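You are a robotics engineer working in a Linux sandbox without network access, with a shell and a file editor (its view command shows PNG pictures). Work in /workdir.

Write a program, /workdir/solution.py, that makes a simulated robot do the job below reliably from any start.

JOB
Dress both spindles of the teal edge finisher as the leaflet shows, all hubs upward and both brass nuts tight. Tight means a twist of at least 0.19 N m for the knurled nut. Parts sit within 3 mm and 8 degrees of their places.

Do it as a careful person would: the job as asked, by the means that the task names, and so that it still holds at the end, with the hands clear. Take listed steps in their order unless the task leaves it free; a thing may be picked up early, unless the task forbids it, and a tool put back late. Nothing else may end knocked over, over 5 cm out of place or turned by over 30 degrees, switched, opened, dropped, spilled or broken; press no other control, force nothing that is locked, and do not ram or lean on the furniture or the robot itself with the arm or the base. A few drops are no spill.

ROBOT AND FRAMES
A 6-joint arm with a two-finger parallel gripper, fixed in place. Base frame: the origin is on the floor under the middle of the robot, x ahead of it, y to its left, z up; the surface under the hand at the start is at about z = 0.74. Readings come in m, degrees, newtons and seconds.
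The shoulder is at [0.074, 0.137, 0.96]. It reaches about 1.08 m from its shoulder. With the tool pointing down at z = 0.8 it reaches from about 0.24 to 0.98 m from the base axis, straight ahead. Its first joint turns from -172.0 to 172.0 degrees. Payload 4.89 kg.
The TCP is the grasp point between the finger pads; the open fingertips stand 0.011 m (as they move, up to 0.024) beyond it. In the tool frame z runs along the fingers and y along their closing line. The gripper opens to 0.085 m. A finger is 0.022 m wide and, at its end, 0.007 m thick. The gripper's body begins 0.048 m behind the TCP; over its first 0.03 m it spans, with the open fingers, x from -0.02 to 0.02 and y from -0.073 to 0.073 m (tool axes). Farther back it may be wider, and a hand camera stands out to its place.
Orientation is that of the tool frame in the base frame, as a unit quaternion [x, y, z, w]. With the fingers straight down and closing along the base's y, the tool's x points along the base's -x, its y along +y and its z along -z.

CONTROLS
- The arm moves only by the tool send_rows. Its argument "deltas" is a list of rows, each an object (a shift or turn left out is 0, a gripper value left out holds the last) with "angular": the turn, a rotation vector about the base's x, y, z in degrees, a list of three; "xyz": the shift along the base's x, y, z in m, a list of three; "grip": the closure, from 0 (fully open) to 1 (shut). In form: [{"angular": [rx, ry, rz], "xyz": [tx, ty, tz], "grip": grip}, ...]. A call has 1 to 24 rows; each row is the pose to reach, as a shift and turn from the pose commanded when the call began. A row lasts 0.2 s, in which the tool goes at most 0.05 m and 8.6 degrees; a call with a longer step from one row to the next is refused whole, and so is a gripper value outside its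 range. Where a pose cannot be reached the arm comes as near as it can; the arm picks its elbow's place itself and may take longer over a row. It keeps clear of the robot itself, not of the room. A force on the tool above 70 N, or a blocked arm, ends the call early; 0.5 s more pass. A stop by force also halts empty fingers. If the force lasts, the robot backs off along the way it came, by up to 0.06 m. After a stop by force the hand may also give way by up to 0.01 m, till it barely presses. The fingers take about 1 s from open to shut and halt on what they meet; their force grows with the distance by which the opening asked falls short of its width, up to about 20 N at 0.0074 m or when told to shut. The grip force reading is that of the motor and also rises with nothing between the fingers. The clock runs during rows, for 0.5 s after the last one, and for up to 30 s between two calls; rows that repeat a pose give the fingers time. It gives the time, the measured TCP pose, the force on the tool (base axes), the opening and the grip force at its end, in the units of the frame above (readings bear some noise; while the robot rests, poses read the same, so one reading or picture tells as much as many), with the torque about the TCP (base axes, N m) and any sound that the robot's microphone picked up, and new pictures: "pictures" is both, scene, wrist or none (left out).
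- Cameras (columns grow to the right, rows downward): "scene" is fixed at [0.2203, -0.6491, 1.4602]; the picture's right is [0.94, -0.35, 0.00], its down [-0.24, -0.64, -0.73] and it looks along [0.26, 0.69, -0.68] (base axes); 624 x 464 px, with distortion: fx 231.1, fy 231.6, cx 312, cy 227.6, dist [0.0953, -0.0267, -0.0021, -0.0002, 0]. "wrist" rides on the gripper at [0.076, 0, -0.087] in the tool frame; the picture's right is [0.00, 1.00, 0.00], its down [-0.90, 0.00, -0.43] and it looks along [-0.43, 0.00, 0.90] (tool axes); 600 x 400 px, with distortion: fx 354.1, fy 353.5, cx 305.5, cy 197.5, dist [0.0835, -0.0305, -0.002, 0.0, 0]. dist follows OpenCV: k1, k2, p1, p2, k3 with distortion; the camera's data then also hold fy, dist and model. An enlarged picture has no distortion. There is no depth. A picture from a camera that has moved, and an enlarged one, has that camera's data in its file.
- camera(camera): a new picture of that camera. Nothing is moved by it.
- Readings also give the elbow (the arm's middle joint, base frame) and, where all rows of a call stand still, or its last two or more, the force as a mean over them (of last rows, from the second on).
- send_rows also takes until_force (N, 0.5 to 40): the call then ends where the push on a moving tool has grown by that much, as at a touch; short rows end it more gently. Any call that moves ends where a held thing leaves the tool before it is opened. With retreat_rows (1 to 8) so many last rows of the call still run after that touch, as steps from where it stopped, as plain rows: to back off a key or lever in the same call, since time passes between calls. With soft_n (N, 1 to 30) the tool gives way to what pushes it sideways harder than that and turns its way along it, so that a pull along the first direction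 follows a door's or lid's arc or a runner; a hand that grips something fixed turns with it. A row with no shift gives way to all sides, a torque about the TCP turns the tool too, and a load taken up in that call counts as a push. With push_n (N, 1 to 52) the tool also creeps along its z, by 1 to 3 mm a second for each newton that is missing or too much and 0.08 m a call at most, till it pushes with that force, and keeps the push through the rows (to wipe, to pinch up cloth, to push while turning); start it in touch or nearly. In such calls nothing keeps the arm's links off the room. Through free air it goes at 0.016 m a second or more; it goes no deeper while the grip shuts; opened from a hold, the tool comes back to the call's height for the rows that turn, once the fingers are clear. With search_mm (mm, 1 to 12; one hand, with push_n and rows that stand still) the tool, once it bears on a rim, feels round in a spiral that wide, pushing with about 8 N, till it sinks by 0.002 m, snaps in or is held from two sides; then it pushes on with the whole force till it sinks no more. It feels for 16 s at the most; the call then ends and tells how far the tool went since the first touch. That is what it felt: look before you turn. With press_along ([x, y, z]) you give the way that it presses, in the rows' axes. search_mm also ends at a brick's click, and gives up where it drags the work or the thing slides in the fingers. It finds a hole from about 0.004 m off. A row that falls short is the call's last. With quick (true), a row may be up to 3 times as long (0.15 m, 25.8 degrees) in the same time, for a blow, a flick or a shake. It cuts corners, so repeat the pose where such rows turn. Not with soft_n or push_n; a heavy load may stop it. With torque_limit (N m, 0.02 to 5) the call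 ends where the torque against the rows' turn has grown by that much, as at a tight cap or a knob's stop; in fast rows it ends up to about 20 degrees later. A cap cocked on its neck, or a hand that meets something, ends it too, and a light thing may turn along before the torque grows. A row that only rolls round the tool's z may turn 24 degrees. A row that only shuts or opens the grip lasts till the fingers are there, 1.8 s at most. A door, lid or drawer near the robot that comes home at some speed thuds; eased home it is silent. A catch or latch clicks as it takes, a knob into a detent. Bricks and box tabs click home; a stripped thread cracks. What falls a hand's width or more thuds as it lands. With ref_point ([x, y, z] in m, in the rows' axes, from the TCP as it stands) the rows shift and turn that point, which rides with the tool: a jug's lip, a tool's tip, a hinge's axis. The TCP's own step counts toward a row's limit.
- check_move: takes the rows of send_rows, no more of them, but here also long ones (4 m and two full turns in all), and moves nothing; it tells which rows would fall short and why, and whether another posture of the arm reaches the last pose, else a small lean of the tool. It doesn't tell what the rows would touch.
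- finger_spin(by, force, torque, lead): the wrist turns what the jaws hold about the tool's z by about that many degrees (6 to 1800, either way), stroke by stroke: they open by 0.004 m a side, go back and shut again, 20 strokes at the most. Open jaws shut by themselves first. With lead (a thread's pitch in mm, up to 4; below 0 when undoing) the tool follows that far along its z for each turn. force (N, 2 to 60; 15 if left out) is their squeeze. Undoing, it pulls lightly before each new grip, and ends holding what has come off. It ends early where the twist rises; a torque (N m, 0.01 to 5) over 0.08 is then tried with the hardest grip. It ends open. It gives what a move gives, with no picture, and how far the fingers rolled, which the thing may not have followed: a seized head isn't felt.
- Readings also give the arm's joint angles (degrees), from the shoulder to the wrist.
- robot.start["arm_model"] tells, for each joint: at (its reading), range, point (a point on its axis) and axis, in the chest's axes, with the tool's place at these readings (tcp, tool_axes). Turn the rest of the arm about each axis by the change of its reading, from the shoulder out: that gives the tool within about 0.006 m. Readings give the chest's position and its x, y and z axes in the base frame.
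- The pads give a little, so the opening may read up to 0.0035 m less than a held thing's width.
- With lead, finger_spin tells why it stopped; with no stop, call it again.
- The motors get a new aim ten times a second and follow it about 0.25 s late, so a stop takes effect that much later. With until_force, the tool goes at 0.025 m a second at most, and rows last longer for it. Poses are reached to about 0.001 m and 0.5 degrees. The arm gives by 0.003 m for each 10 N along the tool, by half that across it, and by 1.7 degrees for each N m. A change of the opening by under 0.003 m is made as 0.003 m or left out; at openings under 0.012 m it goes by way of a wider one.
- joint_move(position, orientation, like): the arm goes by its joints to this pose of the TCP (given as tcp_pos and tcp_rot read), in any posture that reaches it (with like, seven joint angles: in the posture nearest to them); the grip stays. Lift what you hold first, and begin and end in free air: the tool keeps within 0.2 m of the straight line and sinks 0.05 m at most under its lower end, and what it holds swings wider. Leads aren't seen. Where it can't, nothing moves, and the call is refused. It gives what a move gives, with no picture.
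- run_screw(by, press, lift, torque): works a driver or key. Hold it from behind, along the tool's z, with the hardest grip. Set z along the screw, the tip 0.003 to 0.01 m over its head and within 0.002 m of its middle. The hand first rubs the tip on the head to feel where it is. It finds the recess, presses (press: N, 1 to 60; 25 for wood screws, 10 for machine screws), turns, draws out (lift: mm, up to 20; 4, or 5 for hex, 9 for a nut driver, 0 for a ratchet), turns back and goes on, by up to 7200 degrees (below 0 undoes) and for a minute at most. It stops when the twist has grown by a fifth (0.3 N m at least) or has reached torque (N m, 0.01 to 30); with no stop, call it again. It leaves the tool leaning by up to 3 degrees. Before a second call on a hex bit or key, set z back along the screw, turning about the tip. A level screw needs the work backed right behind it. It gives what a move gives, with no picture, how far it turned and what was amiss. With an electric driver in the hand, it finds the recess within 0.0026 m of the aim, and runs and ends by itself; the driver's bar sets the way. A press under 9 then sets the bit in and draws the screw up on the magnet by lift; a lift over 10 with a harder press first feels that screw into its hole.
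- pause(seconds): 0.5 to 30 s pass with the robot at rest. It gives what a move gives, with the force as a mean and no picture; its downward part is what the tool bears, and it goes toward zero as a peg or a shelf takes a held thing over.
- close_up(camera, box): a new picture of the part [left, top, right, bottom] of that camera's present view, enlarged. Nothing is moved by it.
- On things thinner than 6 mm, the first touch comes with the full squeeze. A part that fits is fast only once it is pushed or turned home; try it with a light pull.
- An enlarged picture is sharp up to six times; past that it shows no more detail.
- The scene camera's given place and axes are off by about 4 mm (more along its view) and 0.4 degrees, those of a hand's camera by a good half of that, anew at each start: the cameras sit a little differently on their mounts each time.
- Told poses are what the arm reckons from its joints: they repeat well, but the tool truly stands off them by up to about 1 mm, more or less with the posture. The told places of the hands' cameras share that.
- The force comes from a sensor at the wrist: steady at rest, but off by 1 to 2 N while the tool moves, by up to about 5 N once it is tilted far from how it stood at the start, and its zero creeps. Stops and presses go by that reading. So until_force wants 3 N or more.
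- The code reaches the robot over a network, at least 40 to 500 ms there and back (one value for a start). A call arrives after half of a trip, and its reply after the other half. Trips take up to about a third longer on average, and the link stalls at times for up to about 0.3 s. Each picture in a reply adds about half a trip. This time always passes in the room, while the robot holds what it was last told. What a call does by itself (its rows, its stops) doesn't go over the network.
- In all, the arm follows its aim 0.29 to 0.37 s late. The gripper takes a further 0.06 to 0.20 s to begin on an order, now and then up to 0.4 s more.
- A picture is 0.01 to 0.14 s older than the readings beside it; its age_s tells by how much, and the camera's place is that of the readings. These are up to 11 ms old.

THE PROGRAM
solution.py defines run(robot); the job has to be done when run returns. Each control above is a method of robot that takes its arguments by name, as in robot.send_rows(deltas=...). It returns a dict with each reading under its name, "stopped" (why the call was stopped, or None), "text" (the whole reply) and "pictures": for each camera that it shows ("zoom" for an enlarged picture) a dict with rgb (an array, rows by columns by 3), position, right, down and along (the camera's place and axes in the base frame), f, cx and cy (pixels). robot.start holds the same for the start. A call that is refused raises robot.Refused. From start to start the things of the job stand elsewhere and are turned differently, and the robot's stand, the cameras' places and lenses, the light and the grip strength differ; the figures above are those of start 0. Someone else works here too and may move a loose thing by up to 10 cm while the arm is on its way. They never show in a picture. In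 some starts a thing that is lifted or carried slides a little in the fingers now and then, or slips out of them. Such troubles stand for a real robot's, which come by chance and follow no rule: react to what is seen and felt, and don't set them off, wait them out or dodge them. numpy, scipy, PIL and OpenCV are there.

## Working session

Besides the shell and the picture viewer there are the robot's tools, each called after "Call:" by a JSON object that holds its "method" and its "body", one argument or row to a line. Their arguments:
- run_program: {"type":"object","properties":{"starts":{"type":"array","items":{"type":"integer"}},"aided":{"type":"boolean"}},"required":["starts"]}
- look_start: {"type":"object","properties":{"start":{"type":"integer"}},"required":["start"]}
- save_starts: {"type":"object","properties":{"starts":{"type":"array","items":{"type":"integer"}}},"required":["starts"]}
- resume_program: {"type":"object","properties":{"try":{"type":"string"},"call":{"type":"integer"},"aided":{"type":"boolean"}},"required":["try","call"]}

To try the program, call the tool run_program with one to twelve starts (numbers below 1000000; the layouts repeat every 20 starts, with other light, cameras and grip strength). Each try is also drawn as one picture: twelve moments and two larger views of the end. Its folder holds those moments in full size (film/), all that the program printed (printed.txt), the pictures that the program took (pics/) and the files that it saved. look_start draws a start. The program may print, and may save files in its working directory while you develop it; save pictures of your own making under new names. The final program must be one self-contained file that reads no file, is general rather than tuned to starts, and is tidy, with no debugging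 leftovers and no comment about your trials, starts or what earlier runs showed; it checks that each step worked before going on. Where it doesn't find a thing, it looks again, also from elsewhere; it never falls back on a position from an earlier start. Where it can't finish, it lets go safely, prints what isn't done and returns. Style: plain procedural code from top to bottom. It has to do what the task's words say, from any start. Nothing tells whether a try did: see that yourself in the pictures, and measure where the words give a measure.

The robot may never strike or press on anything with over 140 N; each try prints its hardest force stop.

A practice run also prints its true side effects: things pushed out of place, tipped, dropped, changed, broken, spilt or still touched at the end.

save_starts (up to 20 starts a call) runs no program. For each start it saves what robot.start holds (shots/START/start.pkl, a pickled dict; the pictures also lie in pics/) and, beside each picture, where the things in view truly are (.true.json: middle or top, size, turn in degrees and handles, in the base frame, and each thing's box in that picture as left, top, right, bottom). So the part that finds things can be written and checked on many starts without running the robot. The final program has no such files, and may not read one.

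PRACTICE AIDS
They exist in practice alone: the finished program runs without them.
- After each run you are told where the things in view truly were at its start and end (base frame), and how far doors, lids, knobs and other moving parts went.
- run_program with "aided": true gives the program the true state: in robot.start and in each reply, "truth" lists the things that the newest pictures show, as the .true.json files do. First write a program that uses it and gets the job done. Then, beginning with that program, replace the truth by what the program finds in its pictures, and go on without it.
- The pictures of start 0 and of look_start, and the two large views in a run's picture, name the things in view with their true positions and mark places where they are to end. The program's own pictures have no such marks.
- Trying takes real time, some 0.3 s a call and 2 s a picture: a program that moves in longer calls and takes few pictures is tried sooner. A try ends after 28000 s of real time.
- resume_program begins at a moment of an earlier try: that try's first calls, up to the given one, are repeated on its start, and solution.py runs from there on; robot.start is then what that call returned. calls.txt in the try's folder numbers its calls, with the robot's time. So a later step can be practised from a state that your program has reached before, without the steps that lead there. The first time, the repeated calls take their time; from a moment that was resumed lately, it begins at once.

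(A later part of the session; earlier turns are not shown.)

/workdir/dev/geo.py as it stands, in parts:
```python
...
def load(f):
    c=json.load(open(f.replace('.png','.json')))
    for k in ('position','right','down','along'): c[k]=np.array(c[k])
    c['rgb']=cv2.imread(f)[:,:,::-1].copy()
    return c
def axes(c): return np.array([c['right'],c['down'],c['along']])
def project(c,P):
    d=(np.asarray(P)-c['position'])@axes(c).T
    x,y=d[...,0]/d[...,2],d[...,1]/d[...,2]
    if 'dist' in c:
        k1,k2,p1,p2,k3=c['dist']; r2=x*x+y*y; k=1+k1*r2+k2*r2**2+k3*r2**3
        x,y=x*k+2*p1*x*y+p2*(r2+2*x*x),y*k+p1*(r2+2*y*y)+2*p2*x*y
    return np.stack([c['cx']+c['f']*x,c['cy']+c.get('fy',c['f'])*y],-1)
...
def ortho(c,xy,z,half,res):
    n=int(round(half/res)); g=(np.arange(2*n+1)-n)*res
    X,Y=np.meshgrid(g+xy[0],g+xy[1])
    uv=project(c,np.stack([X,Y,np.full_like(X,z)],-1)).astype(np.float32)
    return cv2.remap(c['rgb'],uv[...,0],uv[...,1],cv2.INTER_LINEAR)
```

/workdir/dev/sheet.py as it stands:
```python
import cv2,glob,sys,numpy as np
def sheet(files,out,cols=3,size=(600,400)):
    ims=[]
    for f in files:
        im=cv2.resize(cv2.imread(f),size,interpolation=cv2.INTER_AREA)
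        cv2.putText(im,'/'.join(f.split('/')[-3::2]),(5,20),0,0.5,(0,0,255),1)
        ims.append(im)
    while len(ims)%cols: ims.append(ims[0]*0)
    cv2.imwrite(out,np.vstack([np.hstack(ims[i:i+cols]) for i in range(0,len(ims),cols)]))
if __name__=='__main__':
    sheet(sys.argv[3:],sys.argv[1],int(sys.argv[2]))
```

View /workdir/dev/a.png

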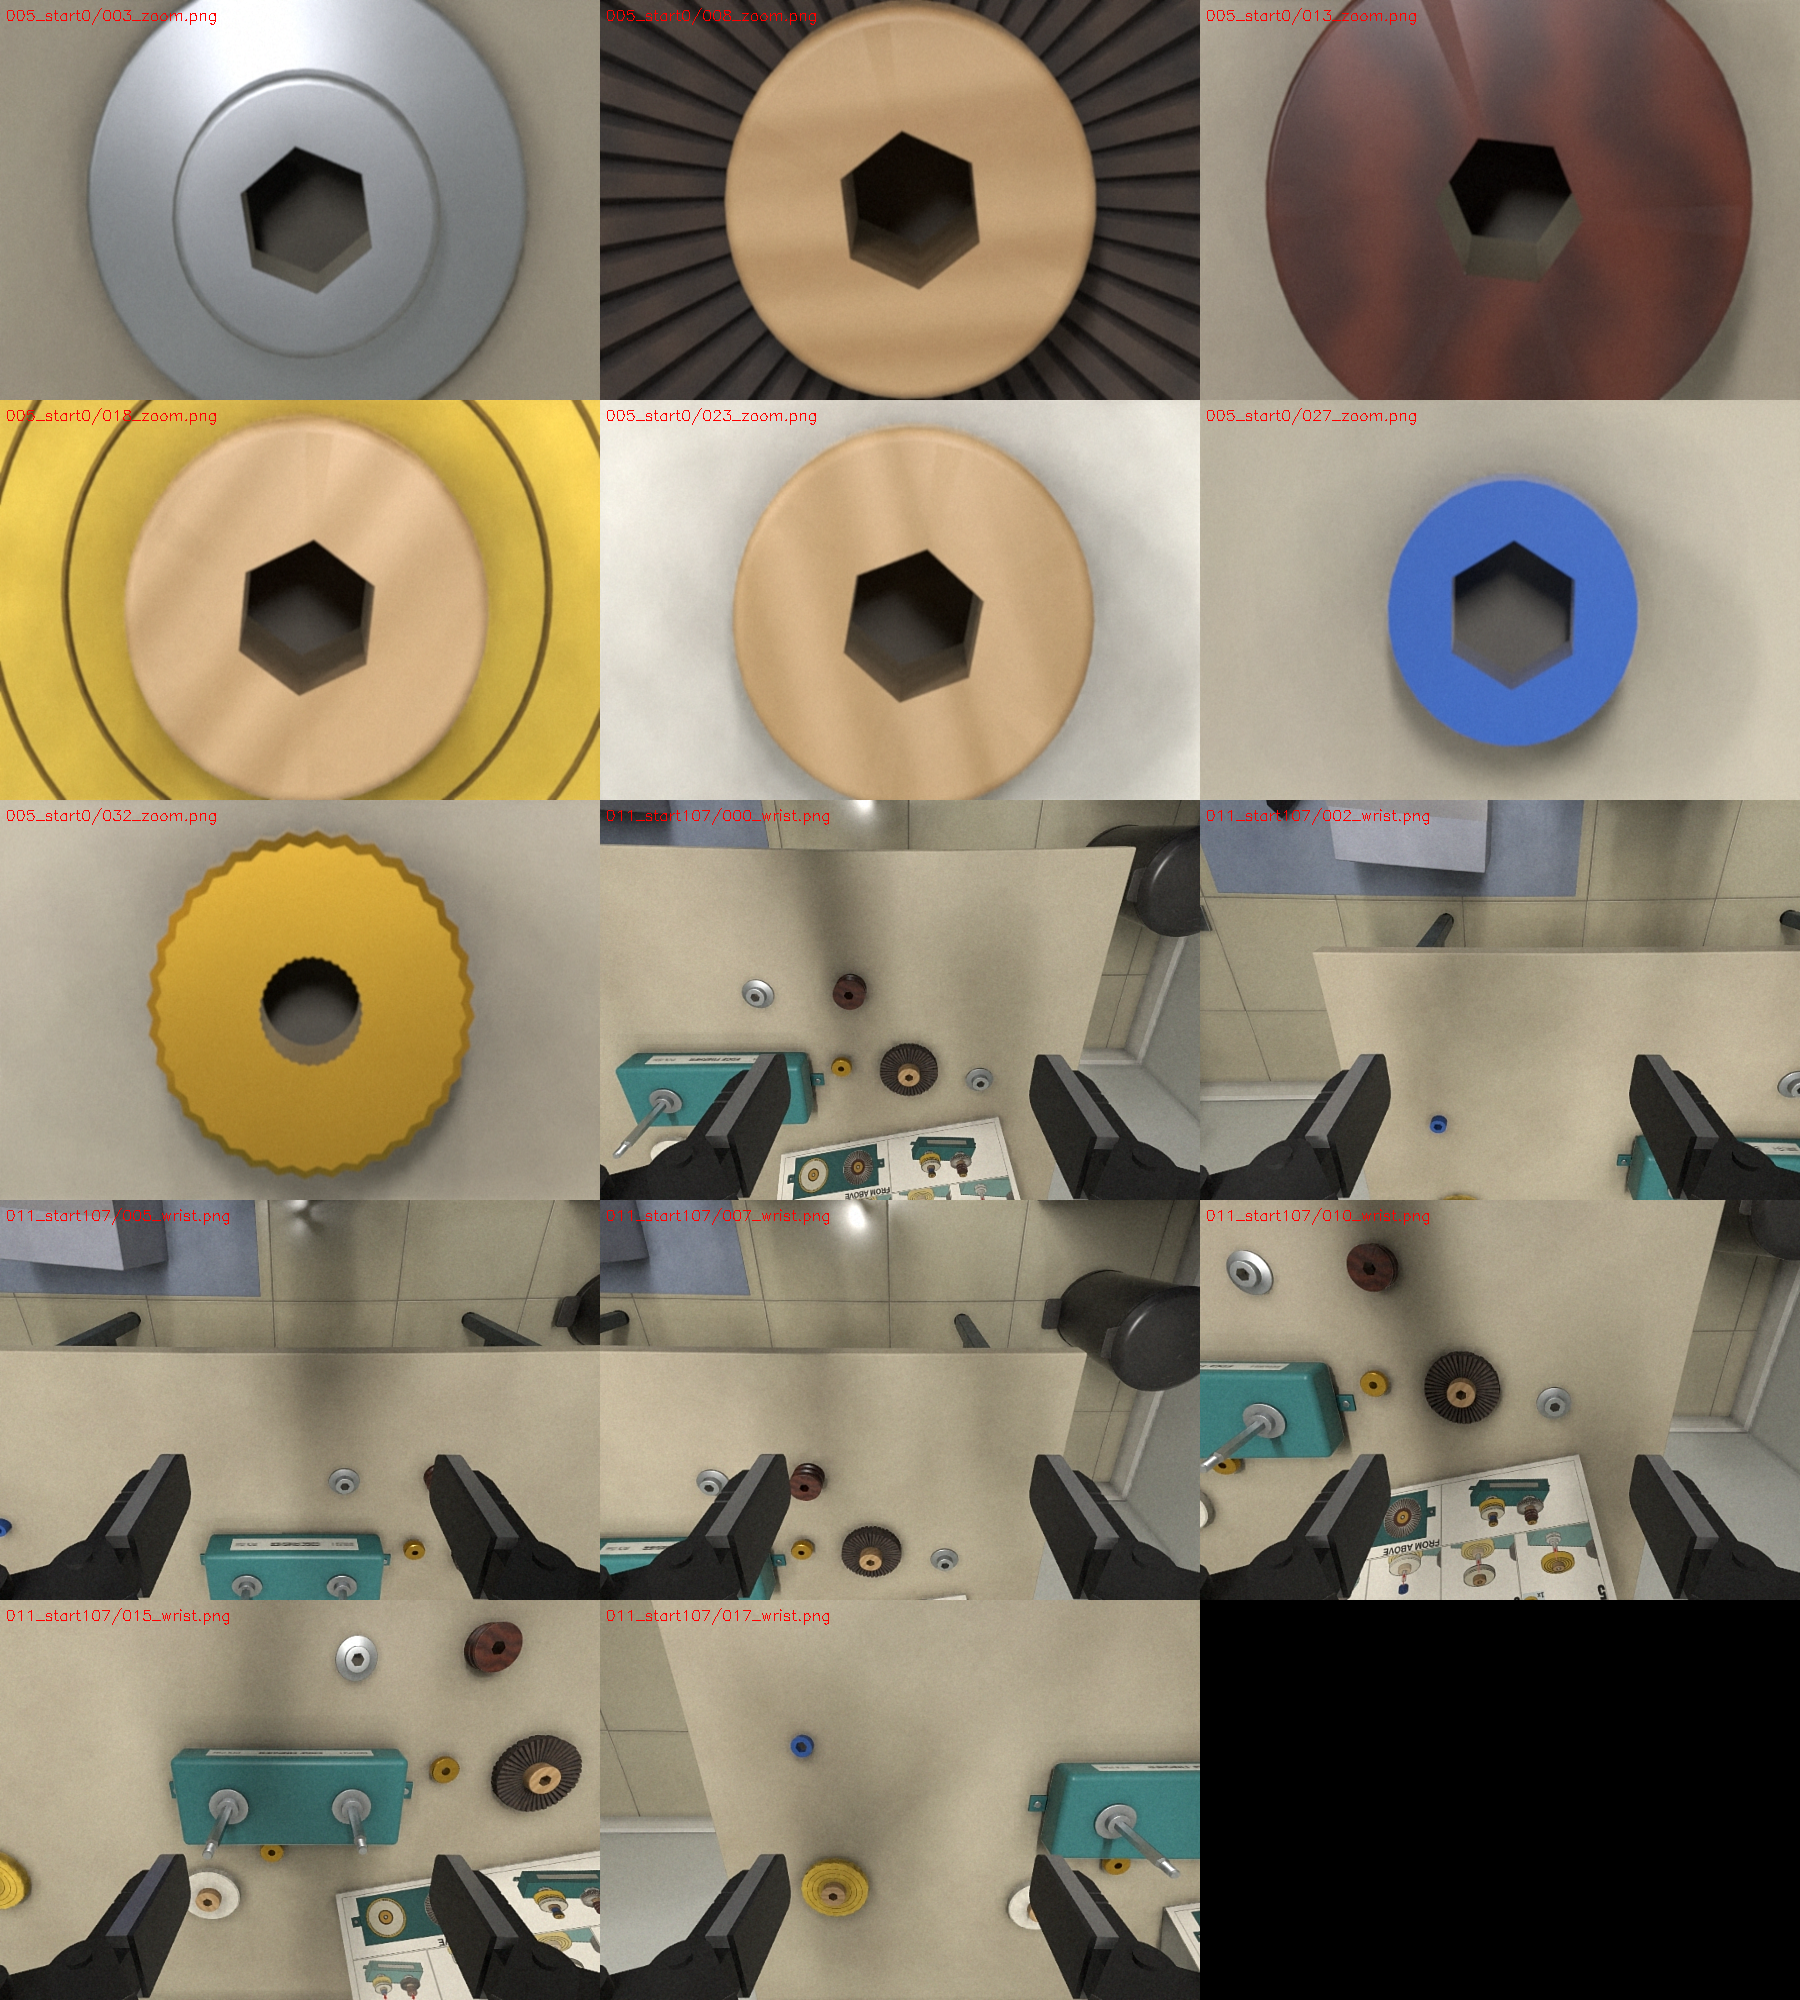

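View /workdir/dev/b.png

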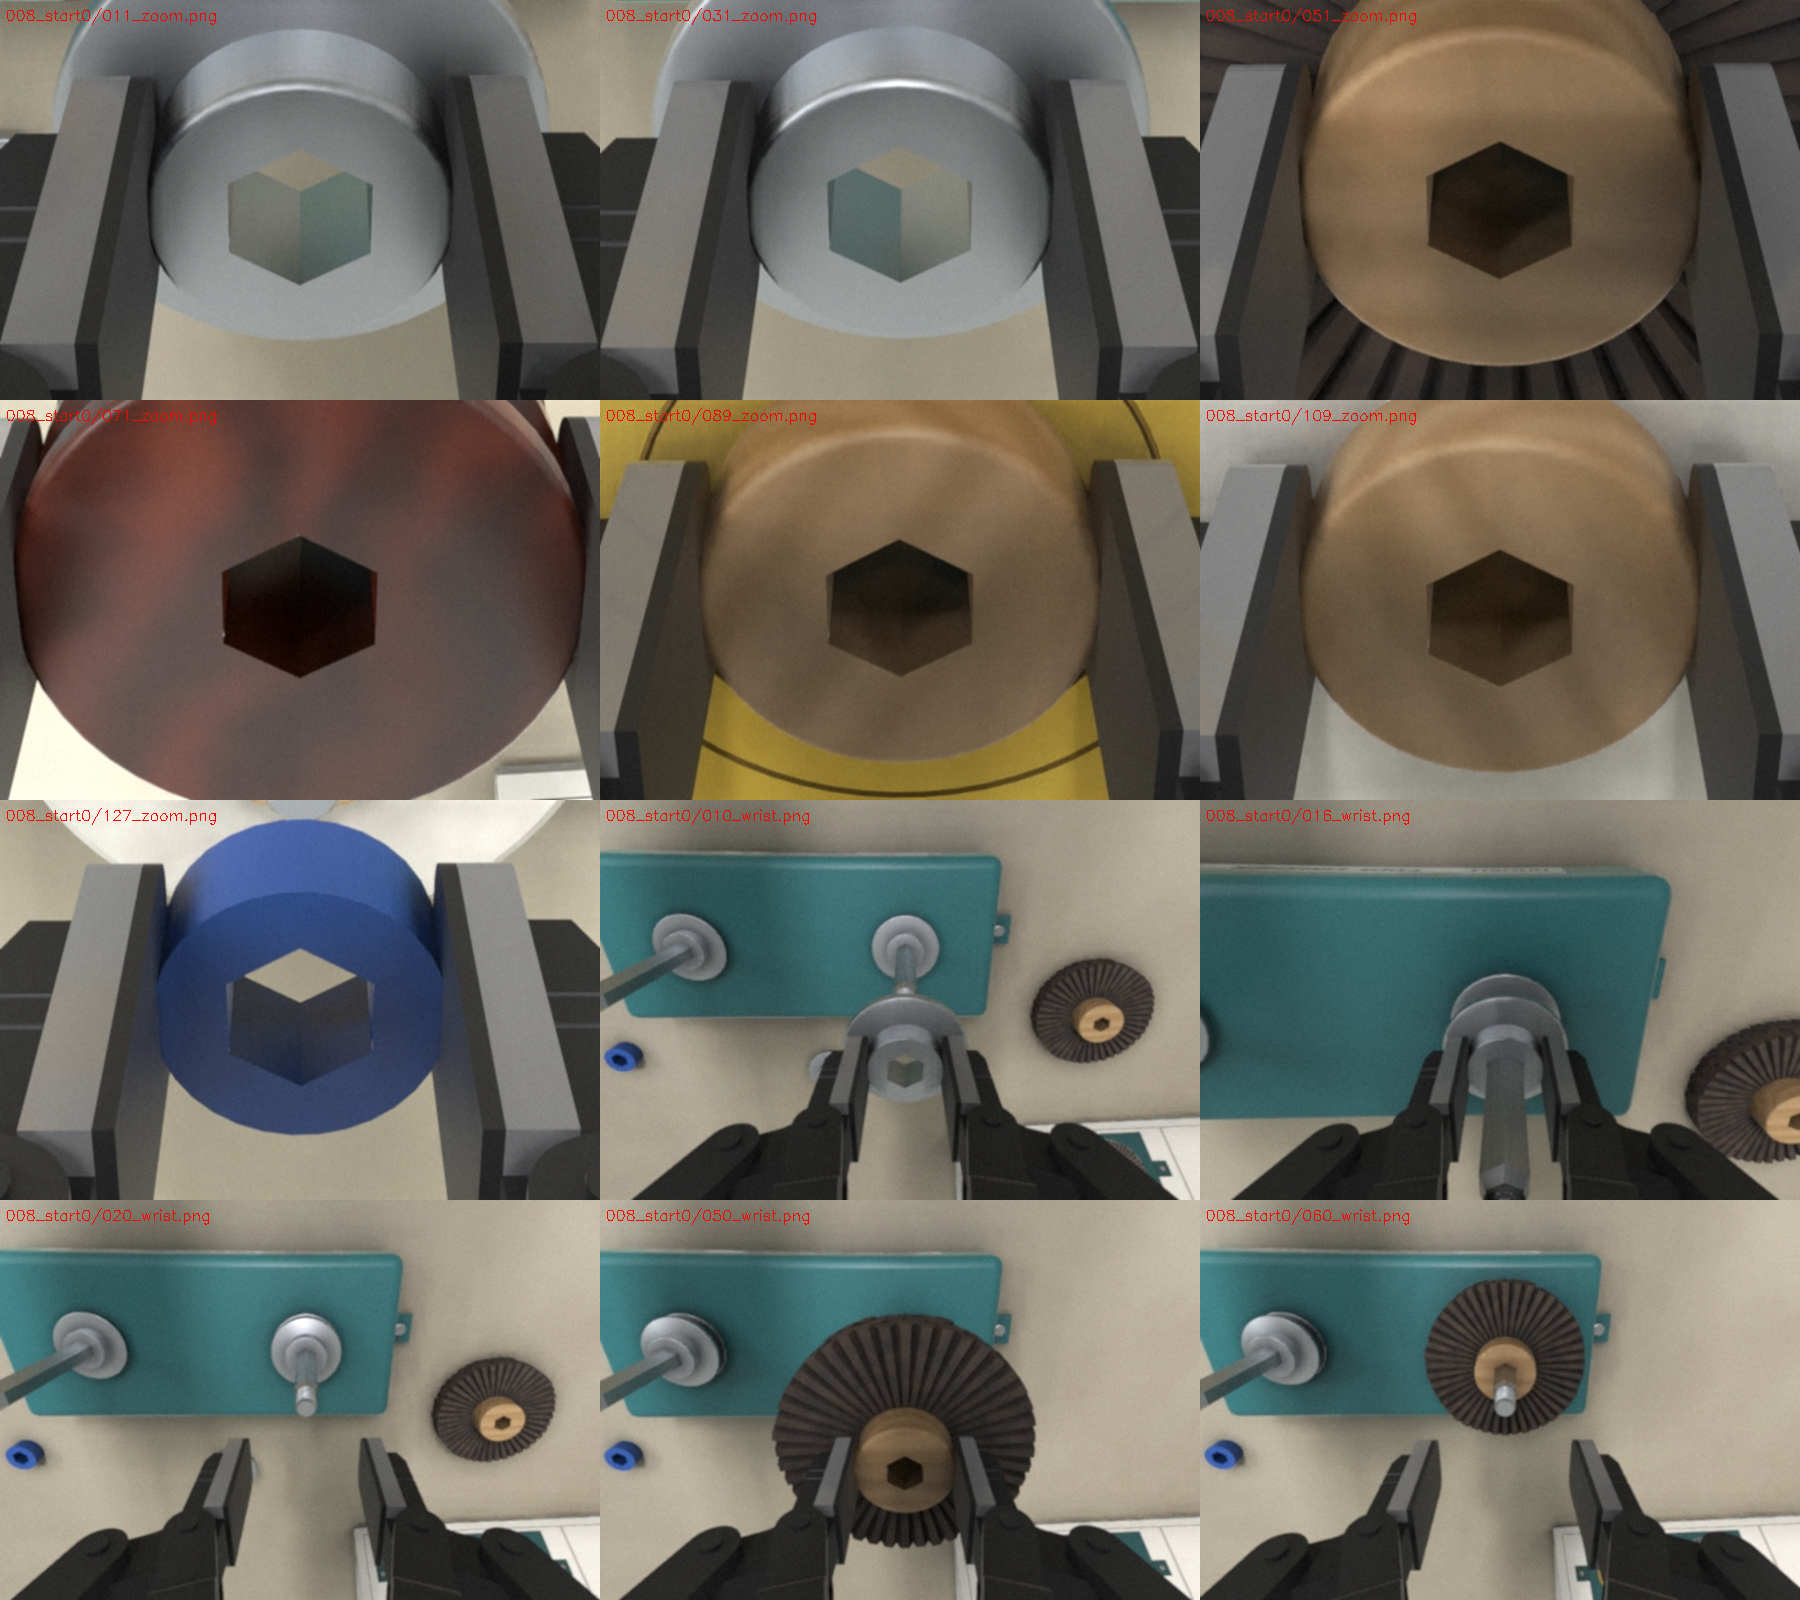

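```bash
cd /workdir; python3 - <<'E'
import pickle,numpy as np
from scipy.spatial.transform import Rotation as R
for i in range(20):
    s=pickle.load(open(f'shots/{i}/start.pkl','rb')); c=s['pictures']['wrist']; M=R.from_quat(s['tcp_rot']).as_matrix()
    print(i,s['tcp_pos'],np.round(s['tcp_rot'],2),((np.array(c['position'])-s['tcp_pos'])@M).round(4),(np.array(c['along'])@M).round(3),c['f'],c['cx'],c['cy'],c['rgb'].shape,s['chest position'])
print({k:(v if k not in('pictures',) else None) for k,v in s.items()})
print({k:(v if k!='rgb' else None) for k,v in c.items()})
E
grep -n "finger_spin" runs/009_start0/calls.txt | head; cut -c1-700 runs/009_start0/printed.txt | head -40
```

```text
0 [0.554, 0.0837, 1.1283] [0. 1. 0. 0.] [ 0.0756 -0.0007 -0.0868] [-0.431  0.     0.902] 354.1 305.5 197.5 (400, 600, 3) [-0.0001, -0.0, 0.9599]
1 [0.4335, -0.4385, 1.1392] [0. 1. 0. 0.] [ 0.0757  0.0005 -0.0867] [-0.431 -0.     0.902] 354.1 305.5 197.5 (400, 600, 3) [-0.0001, -0.0002, 0.9602]
2 [0.5041, -0.1344, 1.0762] [-0.  1.  0.  0.] [ 0.0761 -0.0003 -0.0869] [-0.429  0.     0.903] 354.1 305.5 197.5 (400, 600, 3) [0.0, 0.0001, 0.96]
3 [0.4269, -0.2731, 1.1244] [0. 1. 0. 0.] [ 0.076  -0.0002 -0.087 ] [-0.43   0.     0.903] 354.1 305.5 197.5 (400, 600, 3) [0.0001, 0.0001, 0.9601]
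4 [0.4893, 0.278, 1.1257] [-0.  1.  0.  0.] [ 0.0756 -0.0001 -0.087 ] [-0.43   0.     0.903] 354.1 305.5 197.5 (400, 600, 3) [-0.0, 0.0, 0.96]
5 [0.6012, -0.0302, 1.1314] [0. 1. 0. 0.] [ 0.0755  0.0005 -0.0868] [-0.43   0.001  0.903] 354.1 305.5 197.5 (400, 600, 3) [0.0, 0.0001, 0.9599]
6 [0.5557, 0.2295, 1.093] [0. 1. 0. 0.] [ 0.0761  0.0002 -0.0869] [-0.43   0.002  0.903] 354.1 305.5 197.5 (400, 600, 3) [-0.0, -0.0001, 0.9599]
7 [0.3475, -0.2652, 1.0642] [0. 1. 0. 0.] [ 0.0762 -0.0002 -0.0871] [-0.429  0.001  0.903] 354.1 305.5 197.5 (400, 600, 3) [0.0001, -0.0, 0.96]
8 [0.4654, 0.1884, 1.0893] [0. 1. 0. 0.] [ 0.0764 -0.0002 -0.0866] [-0.428 -0.001  0.904] 354.1 305.5 197.5 (400, 600, 3) [0.0002, -0.0, 0.96]
9 [0.4221, -0.3461, 1.0617] [-0.  1. -0.  0.] [ 0.0756 -0.0005 -0.0865] [-0.43   0.     0.903] 354.1 305.5 197.5 (400, 600, 3) [-0.0001, 0.0001, 0.9601]
10 [0.5004, 0.2429, 1.1355] [0. 1. 0. 0.] [ 0.0749  0.0003 -0.0872] [-0.43  -0.001  0.903] 354.1 305.5 197.5 (400, 600, 3) [-0.0001, 0.0001, 0.9603]
11 [0.5495, -0.0431, 1.1113] [-0.  1.  0.  0.] [ 0.0754  0.0002 -0.087 ] [-0.43  -0.001  0.903] 354.1 305.5 197.5 (400, 600, 3) [0.0, -0.0, 0.9601]
12 [0.4973, -0.1237, 1.0524] [0. 1. 0. 0.] [ 0.0751  0.0003 -0.0869] [-0.429 -0.001  0.903] 354.1 305.5 197.5 (400, 600, 3) [-0.0, -0.0001, 0.9602]
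13 [0.4863, -0.2225, 1.0938] [ 0.  1.  0. -0.] [ 0.0756  0.0007 -0.0867] [-0.431  0.     0.902] 354.1 305.5 197.5 (400, 600, 3) [-0.0001, -0.0, 0.9601]
14 [0.4123, -0.4236, 1.1337] [0. 1. 0. 0.] [ 0.0763 -0.0001 -0.0869] [-0.429  0.     0.903] 354.1 305.5 197.5 (400, 600, 3) [-0.0001, 0.0001, 0.96]
15 [0.448, 0.1401, 1.1185] [ 0.  1.  0. -0.] [ 0.0762  0.0004 -0.0867] [-0.432 -0.001  0.902] 354.1 305.5 197.5 (400, 600, 3) [0.0001, -0.0002, 0.9599]
16 [0.5588, 0.0369, 1.0628] [0. 1. 0. 0.] [ 0.0763 -0.0003 -0.0871] [-0.431  0.002  0.902] 354.1 305.5 197.5 (400, 600, 3) [-0.0002, 0.0001, 0.9602]
17 [0.3294, -0.3024, 1.0713] [ 0.  1. -0.  0.] [ 0.0761  0.0004 -0.0869] [-0.43   0.001  0.902] 354.1 305.5 197.5 (400, 600, 3) [-0.0001, -0.0001, 0.9601]
18 [0.5241, 0.1989, 1.0755] [0. 1. 0. 0.] [ 0.0754  0.0001 -0.0869] [-0.43   0.     0.903] 354.1 305.5 197.5 (400, 600, 3) [-0.0002, 0.0001, 0.96]
19 [0.5468, -0.3128, 1.0672] [0. 1. 0. 0.] [ 0.0752 -0.0004 -0.0869] [-0.43   0.002  0.903] 354.1 305.5 197.5 (400, 600, 3) [0.0, 0.0, 0.96]
{'stopped': None, 'text': 't: 0.0\ntcp_pos: [0.5468, -0.3128, 1.0672]\ntcp_rot: [0.0, 1.0, 0.0, 0.0]\ncontact_force: [0.0, 0.0, 0.0]\nwrist_torque: [0.0, 0.0, 0.0]\ngripper_width: 0.0851\ngrasp_force: 0.0\njoint angles: [-46.1, 10.4, 0.0, 89.6, 100.0, 90.0, -46.2]\nelbow: [0.118, -0.0508, 1.378]\nchest position: [0.0, 0.0, 0.96]\nchest axes: [[1.0, 0.0, 0.0], [0.0, 1.0, 0.0], [0.0, 0.0, 1.0]]', 't': 0.0, 'tcp_pos': [0.5468, -0.3128, 1.0672], 'tcp_rot': [0.0, 1.0, 0.0, 0.0], 'contact_force': [0.0, 0.0, 0.0], 'wrist_torque': [0.0, 0.0, 0.0], 'gripper_width': 0.0851, 'grasp_force': 0.0, 'joint angles': [-46.1, 10.4, 0.0, 89.6, 100.0, 90.0, -46.2], 'elbow': [0.118, -0.0508, 1.378], 'chest position': [0.0, 0.0, 0.96], 'chest axes': [[1.0, 0.0, 0.0], [0.0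, 1.0, 0.0], [0.0, 0.0, 1.0]], 'pictures': None, 'arm_model': {'at': [-46.12, 10.45, 0.0, 89.6, 100.01, 89.97, -46.16], 'range': [[-170.0, 170.0], [-95.0, 112.0], [0.0, 0.0], [2.0, 164.0], [-66.0, 273.0], [-170.0, 170.0], [-175.0, 175.0]], 'point': [[0.06, 0.0, 0.0], [0.1595, 0.0957, 0.0], [0.1595, 0.0957, 0.0], [0.1185, -0.0507, 0.418], [0.386, -0.3289, 0.3495], [0.4776, -0.2409, 0.3495], [0.5469, -0.3129, 0.2495]], 'axis': [[0.0, 0.0, 1.0], [0.7208, 0.6931, 0.0], [0.0, 0.0, 0.0], [0.7208, 0.6931, 0.0], [-0.7208, -0.6931, 0.0], [-0.6931, 0.7208, 0.0007], [-0.0001, 0.0009, -1.0]], 'slides': [False, False, False, False, False, False, False], 'tcp': [0.5469, -0.3128, 0.1074], 'tool_axes': [[-1.0, -0.0006, 0.0001], [-0.0006, 1.0, 0.0009], [-0.0001, 0.0009, -1.0]]}}
{'position': array([ 0.4716, -0.3132,  1.1541]), 'right': array([-0.001 ,  1.    ,  0.0015]), 'down': array([9.030e-01, 3.000e-04, 4.295e-01]), 'along': array([ 0.4295,  0.0017, -0.903 ]), 'f': 354.1, 'cx': 305.5, 'cy': 197.5, 'fy': 353.5, 'dist': array([ 0.0835, -0.0305, -0.002 ,  0.    ,  0.    ]), 'model': 'radial', 'age_s': 0.037, 'rgb': None}
120:120 213.2 s finger_spin
122:122 243.9 s finger_spin
124:124 310.6 s finger_spin
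126:126 359.5 s finger_spin
138:138 407.5 s finger_spin
140:140 438.2 s finger_spin
142:142 507.0 s finger_spin
144:144 554.6 s finger_spin
146:146 567.3 s finger_spin
148:148 580.9 s finger_spin
grip t=174.6 p=[0.5699, 0.0511, 0.7665] e=[-0.1, 0.1, -0.1] a=[0.11, 0.34, 0.11] F=[0.0, -1.1, 1.2] T=[0.17, -0.01, -0.01] w=0.0336 g=19.4 
lift t=176.5 p=[0.5702, 0.051, 0.95] e=[0.2, 0.0, 0.0] a=[0.11, 0.34, 0.11] F=[0.2, -0.5, -0.7] T=[0.09, 0.03, -0.02] w=0.0336 g=19.5 
over t=178.3 p=[0.7178, 0.1252, 0.9499] e=[0.5, 0.0, -0.1] a=[0.11, 0.34, 0.11] F=[-0.5, -1.1, -0.7] T=[0.16, -0.09, -0.03] w=0.0336 g=20.0 
down t=182.9 p=[0.7173, 0.1253, 0.9102] e=[0.0, 0.0, 0.0] a=[0.11, 0.34, 0.11] F=[0.3, -1.0, 0.7] T=[0.21, 0.08, 0.0] w=0.0336 g=19.0 stopped in row 14: the force on the tool changed by as much as was asked; the commanded pose now lies on the row's line, as far along as the tool got bottom z 0.8836
([0.717, 0.125, 0.891], 68.0, 0, [0.883, 0.899])
t: 213.2 | tcp_pos: [0.717, 0.125, 0.909] | tcp_rot: [0.001, 1.0, 0.002, -0.005] | contact_force: [0.4, -0.9, -0.1] | mean force: [0.53, -1.0, 0.09] | wrist_torque: [0.16, 0.06, -0.01] | gripper_width: 0.0513 | grasp_force: 0.1 | fingers rolled: 360.0 | strokes: 4
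([0.717, 0.125, 0.89], 68.0, 0, [0.882, 0.898])
t: 243.9 | tcp_pos: [0.7167, 0.1251, 0.9075] | tcp_rot: [-0.004, 1.0, -0.001, -0.006] | contact_force: [0.3, -1.0, 1.1] | mean force: [0.34, -1.08, 1.01] | wrist_torque: [0.17, 0.04, 0.0] | gripper_width: 0.0513 | grasp_force: 0.1 | fingers rolled: 360.0 | strokes: 4
([0.717, 0.125, 0.888], 68.0, 0, [0.88, 0.896])
t: 310.6 | tcp_pos: [0.717, 0.125, 0.9045] | tcp_rot: [0.964, 0.265, -0.007, -0.01] | contact_force: [0.2, -1.1, 1.2] | mean force: [0.04, -1.14, 1.15] | wrist_torque: [0.18, 0.02, -0.01] | gripper_width: 0.0513 | grasp_force: 0.1 | fingers rolled: 1050.0 | strokes: 7
([0.717, 0.125, 0.884], 99.0, 0, [0.876, 0.892])
t: 359.5 | tcp_pos: [0.7172, 0.1249, 0.9035] | tcp_rot: [0.056, 0.998, 0.005, -0.011] | contact_force: [-0.1, -1.8, 1.1] | mean force: [0.04, -1.64, 1.01] | wrist_torque: [0.28, 0.0, -0.02] | gripper_width: 0.0513 | grasp_force: 0.2 | fingers rolled: 392.0 | strokes: 5 | stopped: the twist at the wrist rose to the torque asked for
([0.717, 0.125, 0.882], 77.0, 0, [0.874, 0.89])
grip t=367.1 p=[0.7741, 0.4684, 0.7667] e=[0.1, 0.4, 0.1] a=[-0.11, 0.0, 0.11] F=[0.4, -1.4, 1.1] T=[0.25, 0.1, 0.0] w=0.0339 g=20.0 
lift t=369.0 p=[0.7741, 0.4675, 0.95] e=[0.1, -0.5, 0.0] a=[-0.11, 0.0, 0.11] F=[0.7, -1.6, -0.5] T=[0.25, 0.11, -0.01] w=0.0339 g=20.1 
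over t=372.5 p=[0.7171, -0.0244, 0.9504] e=[-0.3, 0.3, 0.4] a=[0.0, -0.11, 0.11] F=[0.8, -1.2, -0.4] T=[0.19, 0.13, -0.02] w=0.0339 g=19.9 
down t=377.0 p=[0.7172, -0.0246, 0.9183] e=[0.0, 0.0, 0.0] a=[0.0, -0.11, 0.11] F=[0.2, -1.7, 1.0] T=[0.26, 0.05, -0.01] w=0.0339 g=20.3 stopped in row 14: the force on the tool changed by as much as was asked; the commanded pose now lies on the row's line, as far along as the tool got bottom z 0.8917
([0.717, -0.025, 0.899], -72.0, 0, [0.891, 0.908])
t: 407.5 | tcp_pos: [0.717, -0.0247, 0.9167] | tcp_rot: [-0.002, 1.0, -0.002, -0.001] | contact_force: [0.5, -1.3, 0.7] | mean force: [0.43, -1.26, 0.64] | wrist_torque: [0.21, 0.08, -0.01] | gripper_width: 0.0513 | grasp_force: 0.1 | fingers rolled: 360.0 | strokes: 4
([0.717, -0.025, 0.898], -71.0, 0, [0.89, 0.906])
t: 438.2 | tcp_pos: [0.7161, -0.0245, 0.916] | tcp_rot: [-0.002, 1.0, -0.004, 0.002] | contact_force: [0.4, -2.1, 0.2] | mean force: [0.43, -2.14, 0.3] | wrist_torque: [0.34, 0.04, 0.01] | gripper_width: 0.0513 | grasp_force: 0.0 | fingers rolled: 360.0 | strokes: 4
([0.717, -0.025, 0.897], -70.0, 0, [0.889, 0.905])
t: 507.0 | tcp_pos: [0.7164, -0.0247, 0.912] | tcp_rot: [0.996, 0.093, -0.001, -0.002] | contact_force: [0.8, -1.0, 0.4] | mean force: [0.63, -1.01, 0.4] | wrist_torque: [0.16, 0.13, -0.03] | gripper_width: 0.0513 | grasp_force: 0.1 | fingers rolled: 1070.0 | strokes: 7
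([0.717, -0.025, 0.892], -58.0, 0, [0.884, 0.9])
t: 554.6 | tcp_pos: [0.7163, -0.0245, 0.9118] | tcp_rot: [-0.004, 1.0, -0.003, 0.001] | contact_force: [0.9, -1.7, 0.5] | mean force: [1.13, -1.56, 0.46] | wrist_torque: [0.28, 0.12, 0.0] | gripper_width: 0.0513 | grasp_force: 0.0 | fingers rolled: 361.0 | strokes: 5 | stopped: the twist at the wrist rose to the torque asked for
([0.717, -0.025, 0.891], -65.0, 0, [0.883, 0.899])
t: 567.3 | tcp_pos: [0.7167, -0.0246, 0.9119] | tcp_rot: [0.021, 1.0, -0.002, 0.001] | contact_force: [0.3, -0.8, 0.4] | mean force: [0.4, -0.83, 0.57] | wrist_torque: [0.15, 0.05, -0.01] | gripper_width: 0.0516 | grasp_force: 0.0 | fingers rolled: 0.0 | strokes: 2 | stopped: the twist at the wrist rose to the torque asked for
([0.717, -0.025, 0.891], -65.0, 0, [0.883, 0.899])
t: 580.9 | tcp_pos: [0.7168, -0.0246, 0.9121] | tcp_rot: [0.145, 0.989, -0.001, 0.001] | contact_force: [0.9, -1.2, 1.0] | mean force: [1.01, -1.36, 0.94] | wrist_torque: [0.19, 0.15, 0.0] | gripper_width: 0.0513 | grasp_force: 0.0 | fingers rolled: 0.0 | strokes: 2 | stopped: the twist at the wrist rose to the torque asked for
([0.717, -0.025, 0.891], -65.0, 0, [0.883, 0.899])
t: 594.8 | tcp_pos: [0.7169, -0.0247, 0.9123] | tcp_rot: [0.261, 0.965, -0.001, 0.0] | contact_force: [0.0, -0.9, 0.8] | mean force: [0.15, -0.93, 0.83] | wrist_torque: [0.14, 0.01, -0.01] | gripper_width: 0.0513 | grasp_force: 0.1 | fingers rolled: 11.0 | strokes: 2 | stopped: the twist at the wrist rose to the torque asked for
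([0.717, -0.025, 0.891], -65.0, 0, [0.883, 0.899])
t: 607.8 | tcp_pos: [0.7171, -0.0246, 0.9125] | tcp_rot: [0.285, 0.959, -0.001, 0.0] | contact_force: [0.1, -0.8, 0.6] | mean force: [0.08, -0.82, 0.55] | wrist_torque: [0.15, 0.02, -0.01] | gripper_width: 0.0513 | grasp_force: 0.0 | fingers rolled: 0.0 | strokes: 2 | stopped: the twist at the wrist rose to the torque asked for
([0.717, -0.025, 0.891], -65.0, 0, [0.883, 0.899])
t: 621.0 | tcp_pos: [0.7171, -0.0247, 0.9127] | tcp_rot: [0.394, 0.919, -0.001, 0.0] | contact_force: [1.0, -0.8, 1.3] | mean force: [1.05, -0.88, 1.12] | wrist_torque: [0.15, 0.14, 0.01] | gripper_width: 0.0513 | grasp_force: 0.2 | fingers rolled: 1.0 | strokes: 2 | stopped: the twist at the wrist rose to the torque asked for
([0.717, -0.025, 0.891], -65.0, 0, [0.883, 0.899])
t: 633.9 | tcp_pos: [0.7171, -0.0248, 0.9128] | tcp_rot: [0.411, 0.912, -0.001, 0.0] | contact_force: [0.5, -1.1, 1.1] | mean force: [0.51, -1.21, 1.16] | wrist_torque: [0.18, 0.08, -0.01] | gripper_width: 0.0513 | grasp_force: 0.1 | fingers rolled: 0.0 | strokes: 2 | stopped: the twist at the wrist rose to the torque asked for
([0.717, -0.025, 0.891], -65.0, 0, [0.883, 0.899])
```

```bash
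mkdir -p /workdir/dev && cd /workdir && cat > dev/det.py <<'E'
import sys,glob,pickle,time; sys.path.insert(0,'dev')
from geo import *
CELL=0.002
CORNER=np.array([0.2,-0.8])
GRID=CORNER+CELL*np.stack(np.mgrid[0:520,0:750],-1)
COLOURS={
 'table':(0.0,0.0,0.0,0.25,0.025),
 'steel':(-0.1,-0.07,0.12,0.3,0.04),
 'white':(0.3,-0.03,0.07,0.08,0.03),
 'dark':(-1.1,0.06,0.05,0.3,0.07),
 'yellow':(-0.3,0.15,-0.8,0.4,0.2),
 'red':(-0.85,0.36,0.0,0.3,0.12),
 'blue':(-0.5,-0.4,0.62,0.4,0.17),
 'teal':(-0.35,-0.64,0.15,0.4,0.14),
 'wood':(0.0,0.2,-0.17,0.3,0.07)}
PARTS={'steel flange':(0.024,0.008,'steel',0.004),'bristle wheel':(0.05,0.026,'dark',0.018),'grooved burnisher':(0.024,0.008,'red',0.028),'cotton wheel':(0.05,0.026,'yellow',0.016),
'felt wheel':(0.045,0.026,'white',0.014),'spacer':(0.013,0.007,'blue',0.012),'knurled nut':(0.017,0.006,'yellow',0.016)}
def classify(c,z):
    P=np.dstack([GRID,np.full(GRID.shape[:2],z)])
    d=(P-c['position'])@axes(c).T
    x,y=d[...,0]/d[...,2],d[...,1]/d[...,2]
    uv=project(c,P).astype(np.float32)
    ok=(d[...,2]>0.7*np.linalg.norm(d,axis=-1))&(uv[...,0]>1)&(uv[...,0]<598)&(uv[...,1]>1)&(uv[...,1]<398)
    ok&=(y<0.14)|(abs(x)<0.3)
    img=cv2.remap(cv2.GaussianBlur(c['rgb'].astype(np.float32),(0,0),0.8),uv[...,0],uv[...,1],cv2.INTER_LINEAR)
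    L=np.log(cv2.GaussianBlur(img,(0,0),0.7)+6)
    f=np.dstack([L.mean(2),L[...,0]-L[...,1],L[...,2]-L[...,1]])
    m=np.median(f[ok&(f[...,2]<0)&(abs(f[...,1])<0.15)],0)
    t=(ok&(np.hypot(f[...,1]-m[1],f[...,2]-m[2])<0.05)&(abs(f[...,0]-m[0])<0.6)).astype(np.float32)
    w=cv2.GaussianBlur(t,(0,0),20)[...,None]
    f-=(cv2.GaussianBlur(f*t[...,None],(0,0),20)+0.002*m)/(w+0.002)
    cost=[((f[...,0]-l)/sl)**2+((f[...,1]-a)**2+(f[...,2]-b)**2)/sc**2+2*np.log(sl*sc*sc) for l,a,b,sl,sc in COLOURS.values()]
    k=np.argmin(cost,0)
    return {n:ok&(k==i) for i,n in enumerate(COLOURS)},ok,np.where(ok,k,-1),img
def share(mask,ok,r0,r1):
    n=int(r1/CELL)+1
    r=CELL*np.hypot(*np.mgrid[-n:n+1,-n:n+1])
    K=((r>=r0)&(r<=r1)).astype(np.float32); K/=K.sum()
    seen=cv2.filter2D(ok.astype(np.float32),-1,K)
    return cv2.filter2D(mask.astype(np.float32),-1,K)/np.maximum(seen,0.75)
def peaks(s,lim,r):
    s=cv2.GaussianBlur(s,(0,0),1.5); out=[]
    while s.max()>lim:
        i=np.unravel_index(s.argmax(),s.shape); out.append((GRID[i],float(s[i])))
        s[np.linalg.norm(GRID-GRID[i],axis=-1)<r]=0
    return out
def detect(c):
    M,ok,k,img=classify(c,0.756); out=[]
    for n,(r,r0,col,h) in PARTS.items():
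        own=M[col]|M['white'] if col=='steel' else M[col]
        s=share(own,ok,r0,r-0.002)*share(M['table']|M['teal']*0>0,ok,r+0.004,r+0.014)
        out+=[(n,)+p for p in peaks(s,0.2,2*r)]
    return out,k,img,ok
if __name__=='__main__':
    import collections
    good=collections.defaultdict(list); bad=collections.defaultdict(list)
    pal=np.array([[200,190,160],[120,140,170],[255,255,255],[30,30,30],[255,220,0],[170,30,30],[0,0,255],[0,150,150],[230,150,90],[0,0,0]],np.uint8)
    for d in sorted(glob.glob('runs/01[12]_start1*')):
        T=pickle.load(open(d+'/truth.pkl','rb')); vis=[]
        for f in sorted(glob.glob(d+'/pics/*wrist.png')):
            c=load(f); t0=time.time(); out,k,img,ok=detect(c); vis.append(pal[k])
            for n,xy,s in out:
                e=min([np.linalg.norm(xy-t['centre'][:2]) for t in T if t['name']==n]+[1])
                if e<0.02: good[n].append((s,e))
                else: bad[n].append((round(s,2),f[5:17],f[-13:-10],xy.round(2).tolist()))
            for t in T:
                if t['name'] in PARTS:
                    kk=np.linalg.norm(GRID-t['centre'][:2],axis=-1)<t['size'][0]/2
                    if ok[kk].all() and not any(n==t['name'] and np.linalg.norm(xy-t['centre'][:2])<0.02 and s>0.4 for n,xy,s in out): print('weak',f,t['name'],t['centre'],[round(s,2) for n,xy,s in out if n==t['name']])
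        if d[-3:] in('107','101'): cv2.imwrite(f'dev/o{d[-3:]}.png',np.vstack([np.hstack(vis[1:4]),np.hstack(vis[4:])])[:,:,::-1])
    print(time.time()-t0)
    for n in PARTS:
        g=np.array(good[n]); print(n,len(g),np.percentile(g[:,0],[0,5,25,50]).round(2),np.percentile(g[:,1],[50,95,100]).round(4),sorted(bad[n])[::-1][:5],len(bad[n]))
E
time python3 dev/det.py
```

```text
0.6714823246002197
steel flange 109 [0.2  0.55 0.89 0.91] [0.0102 0.0175 0.02  ] [(0.9, '012_start118', '008', [0.52, -0.04]), (0.85, '011_start107', '007', [0.3, 0.26]), (0.8, '011_start102', '004', [0.88, -0.02]), (0.74, '011_start108', '000', [0.34, 0.21]), (0.73, '011_start106', '000', [0.96, -0.21])] 1697
bristle wheel 67 [0.26 0.39 0.75 0.86] [0.0054 0.0146 0.0162] [(0.67, '011_start106', '005', [0.84, 0.1]), (0.55, '011_start107', '007', [0.4, 0.53]), (0.47, '012_start119', '007', [0.4, 0.51]), (0.47, '011_start107', '000', [0.48, 0.58]), (0.46, '011_start108', '007', [0.4, 0.51])] 44
grooved burnisher 61 [0.23 0.46 0.66 0.72] [0.0045 0.0171 0.0197] [(0.32, '012_start115', '007', [0.82, 0.19]), (0.31, '012_start114', '007', [0.81, 0.35]), (0.29, '011_start108', '007', [0.74, 0.31]), (0.27, '011_start109', '005', [0.67, 0.08]), (0.26, '011_start108', '000', [0.73, 0.31])] 7
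cotton wheel 53 [0.22 0.34 0.64 0.76] [0.0054 0.0163 0.019 ] [(0.49, '012_start117', '000', [0.94, -0.34]), (0.27, '012_start111', '002', [0.85, -0.38]), (0.26, '012_start113', '019', [0.87, -0.03]), (0.24, '012_start115', '000', [0.71, -0.35]), (0.23, '011_start108', '017', [0.69, -0.22])] 6
felt wheel 57 [0.21 0.29 0.67 0.87] [0.004  0.0085 0.0152] [(0.43, '011_start100', '017', [0.84, -0.58]), (0.41, '012_start110', '007', [0.86, 0.45]), (0.4, '012_start112', '010', [0.86, 0.49]), (0.4, '011_start107', '010', [0.94, 0.4]), (0.38, '011_start109', '010', [0.94, 0.37])] 227
spacer 63 [0.45 0.54 0.72 0.78] [0.0067 0.0163 0.019 ] [(0.39, '012_start118', '010', [1.01, 0.24]), (0.34, '012_start117', '002', [0.34, -0.69]), (0.34, '012_start110', '002', [0.33, -0.69]), (0.33, '012_start113', '004', [0.32, -0.69]), (0.33, '011_start107', '002', [0.36, -0.7])] 62
knurled nut 114 [0.3  0.57 0.78 0.86] [0.0045 0.0128 0.0189] [(0.54, '011_start101', '010', [0.97, 0.33]), (0.47, '011_start109', '014', [0.62, -0.19]), (0.47, '011_start105', '017', [0.6, -0.22]), (0.46, '012_start115', '000', [0.69, -0.38]), (0.46, '011_start109', '014', [0.62, -0.23])] 342
real	1m44.124s
user	1m42.176s
sys	0m2.157s
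```

View /workdir/dev/o107.png

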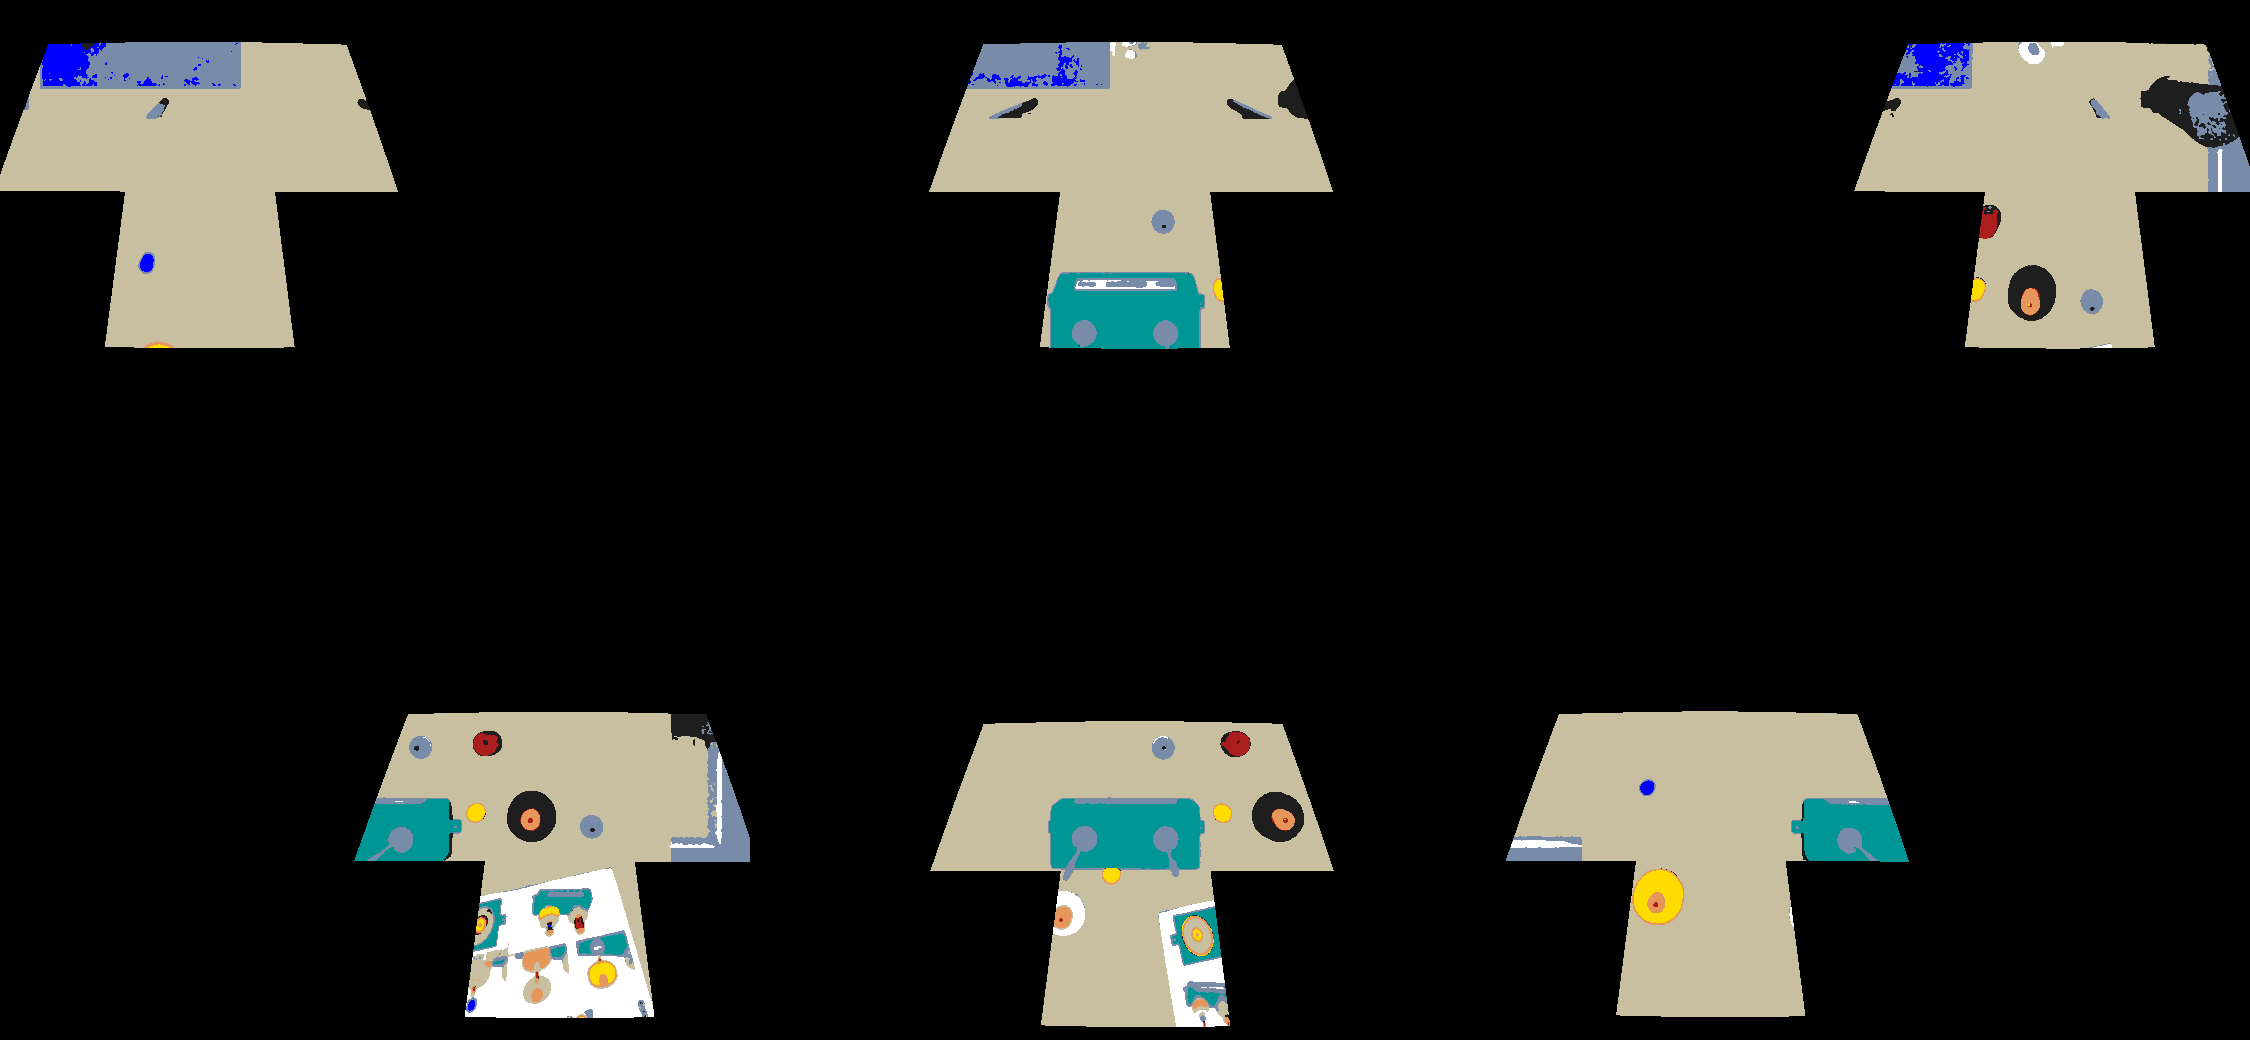

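```bash
cd /workdir && python3 - <<'E'
import sys,glob; sys.path.insert(0,'dev')
from geo import *
ims=[]
for f,z in (('runs/008_start0/pics/020_wrist.png',0.79),('runs/011_start100/pics/014_wrist.png',0.79)):
    try: c=load(f)
    except Exception as e: print(glob.glob('runs/011_start100/pics/*wrist.png')); continue
    o=ortho(c,[0.7173,0.05],z,0.2,0.0005).copy()
    for k in range(0,801,20):
        col=(255,0,0) if k%100==0 else (90,90,90)
        cv2.line(o,(k,395),(k,405),col); cv2.line(o,(395,k),(405,k),col)
    ims.append(o)
cv2.imwrite('dev/a.png',np.hstack(ims)[:,:,::-1])
E
python3 dev/sheet.py dev/b.png 3 runs/007_start0/pics/0{02,05,11,14}_zoom.png runs/008_start0/pics/{040,078,098,117,134}_wrist.png
```

```text
['runs/011_start100/pics/007_wrist.png', 'runs/011_start100/pics/010_wrist.png', 'runs/011_start100/pics/004_wrist.png', 'runs/011_start100/pics/000_wrist.png', 'runs/011_start100/pics/002_wrist.png', 'runs/011_start100/pics/017_wrist.png', 'runs/011_start100/pics/015_wrist.png']
```

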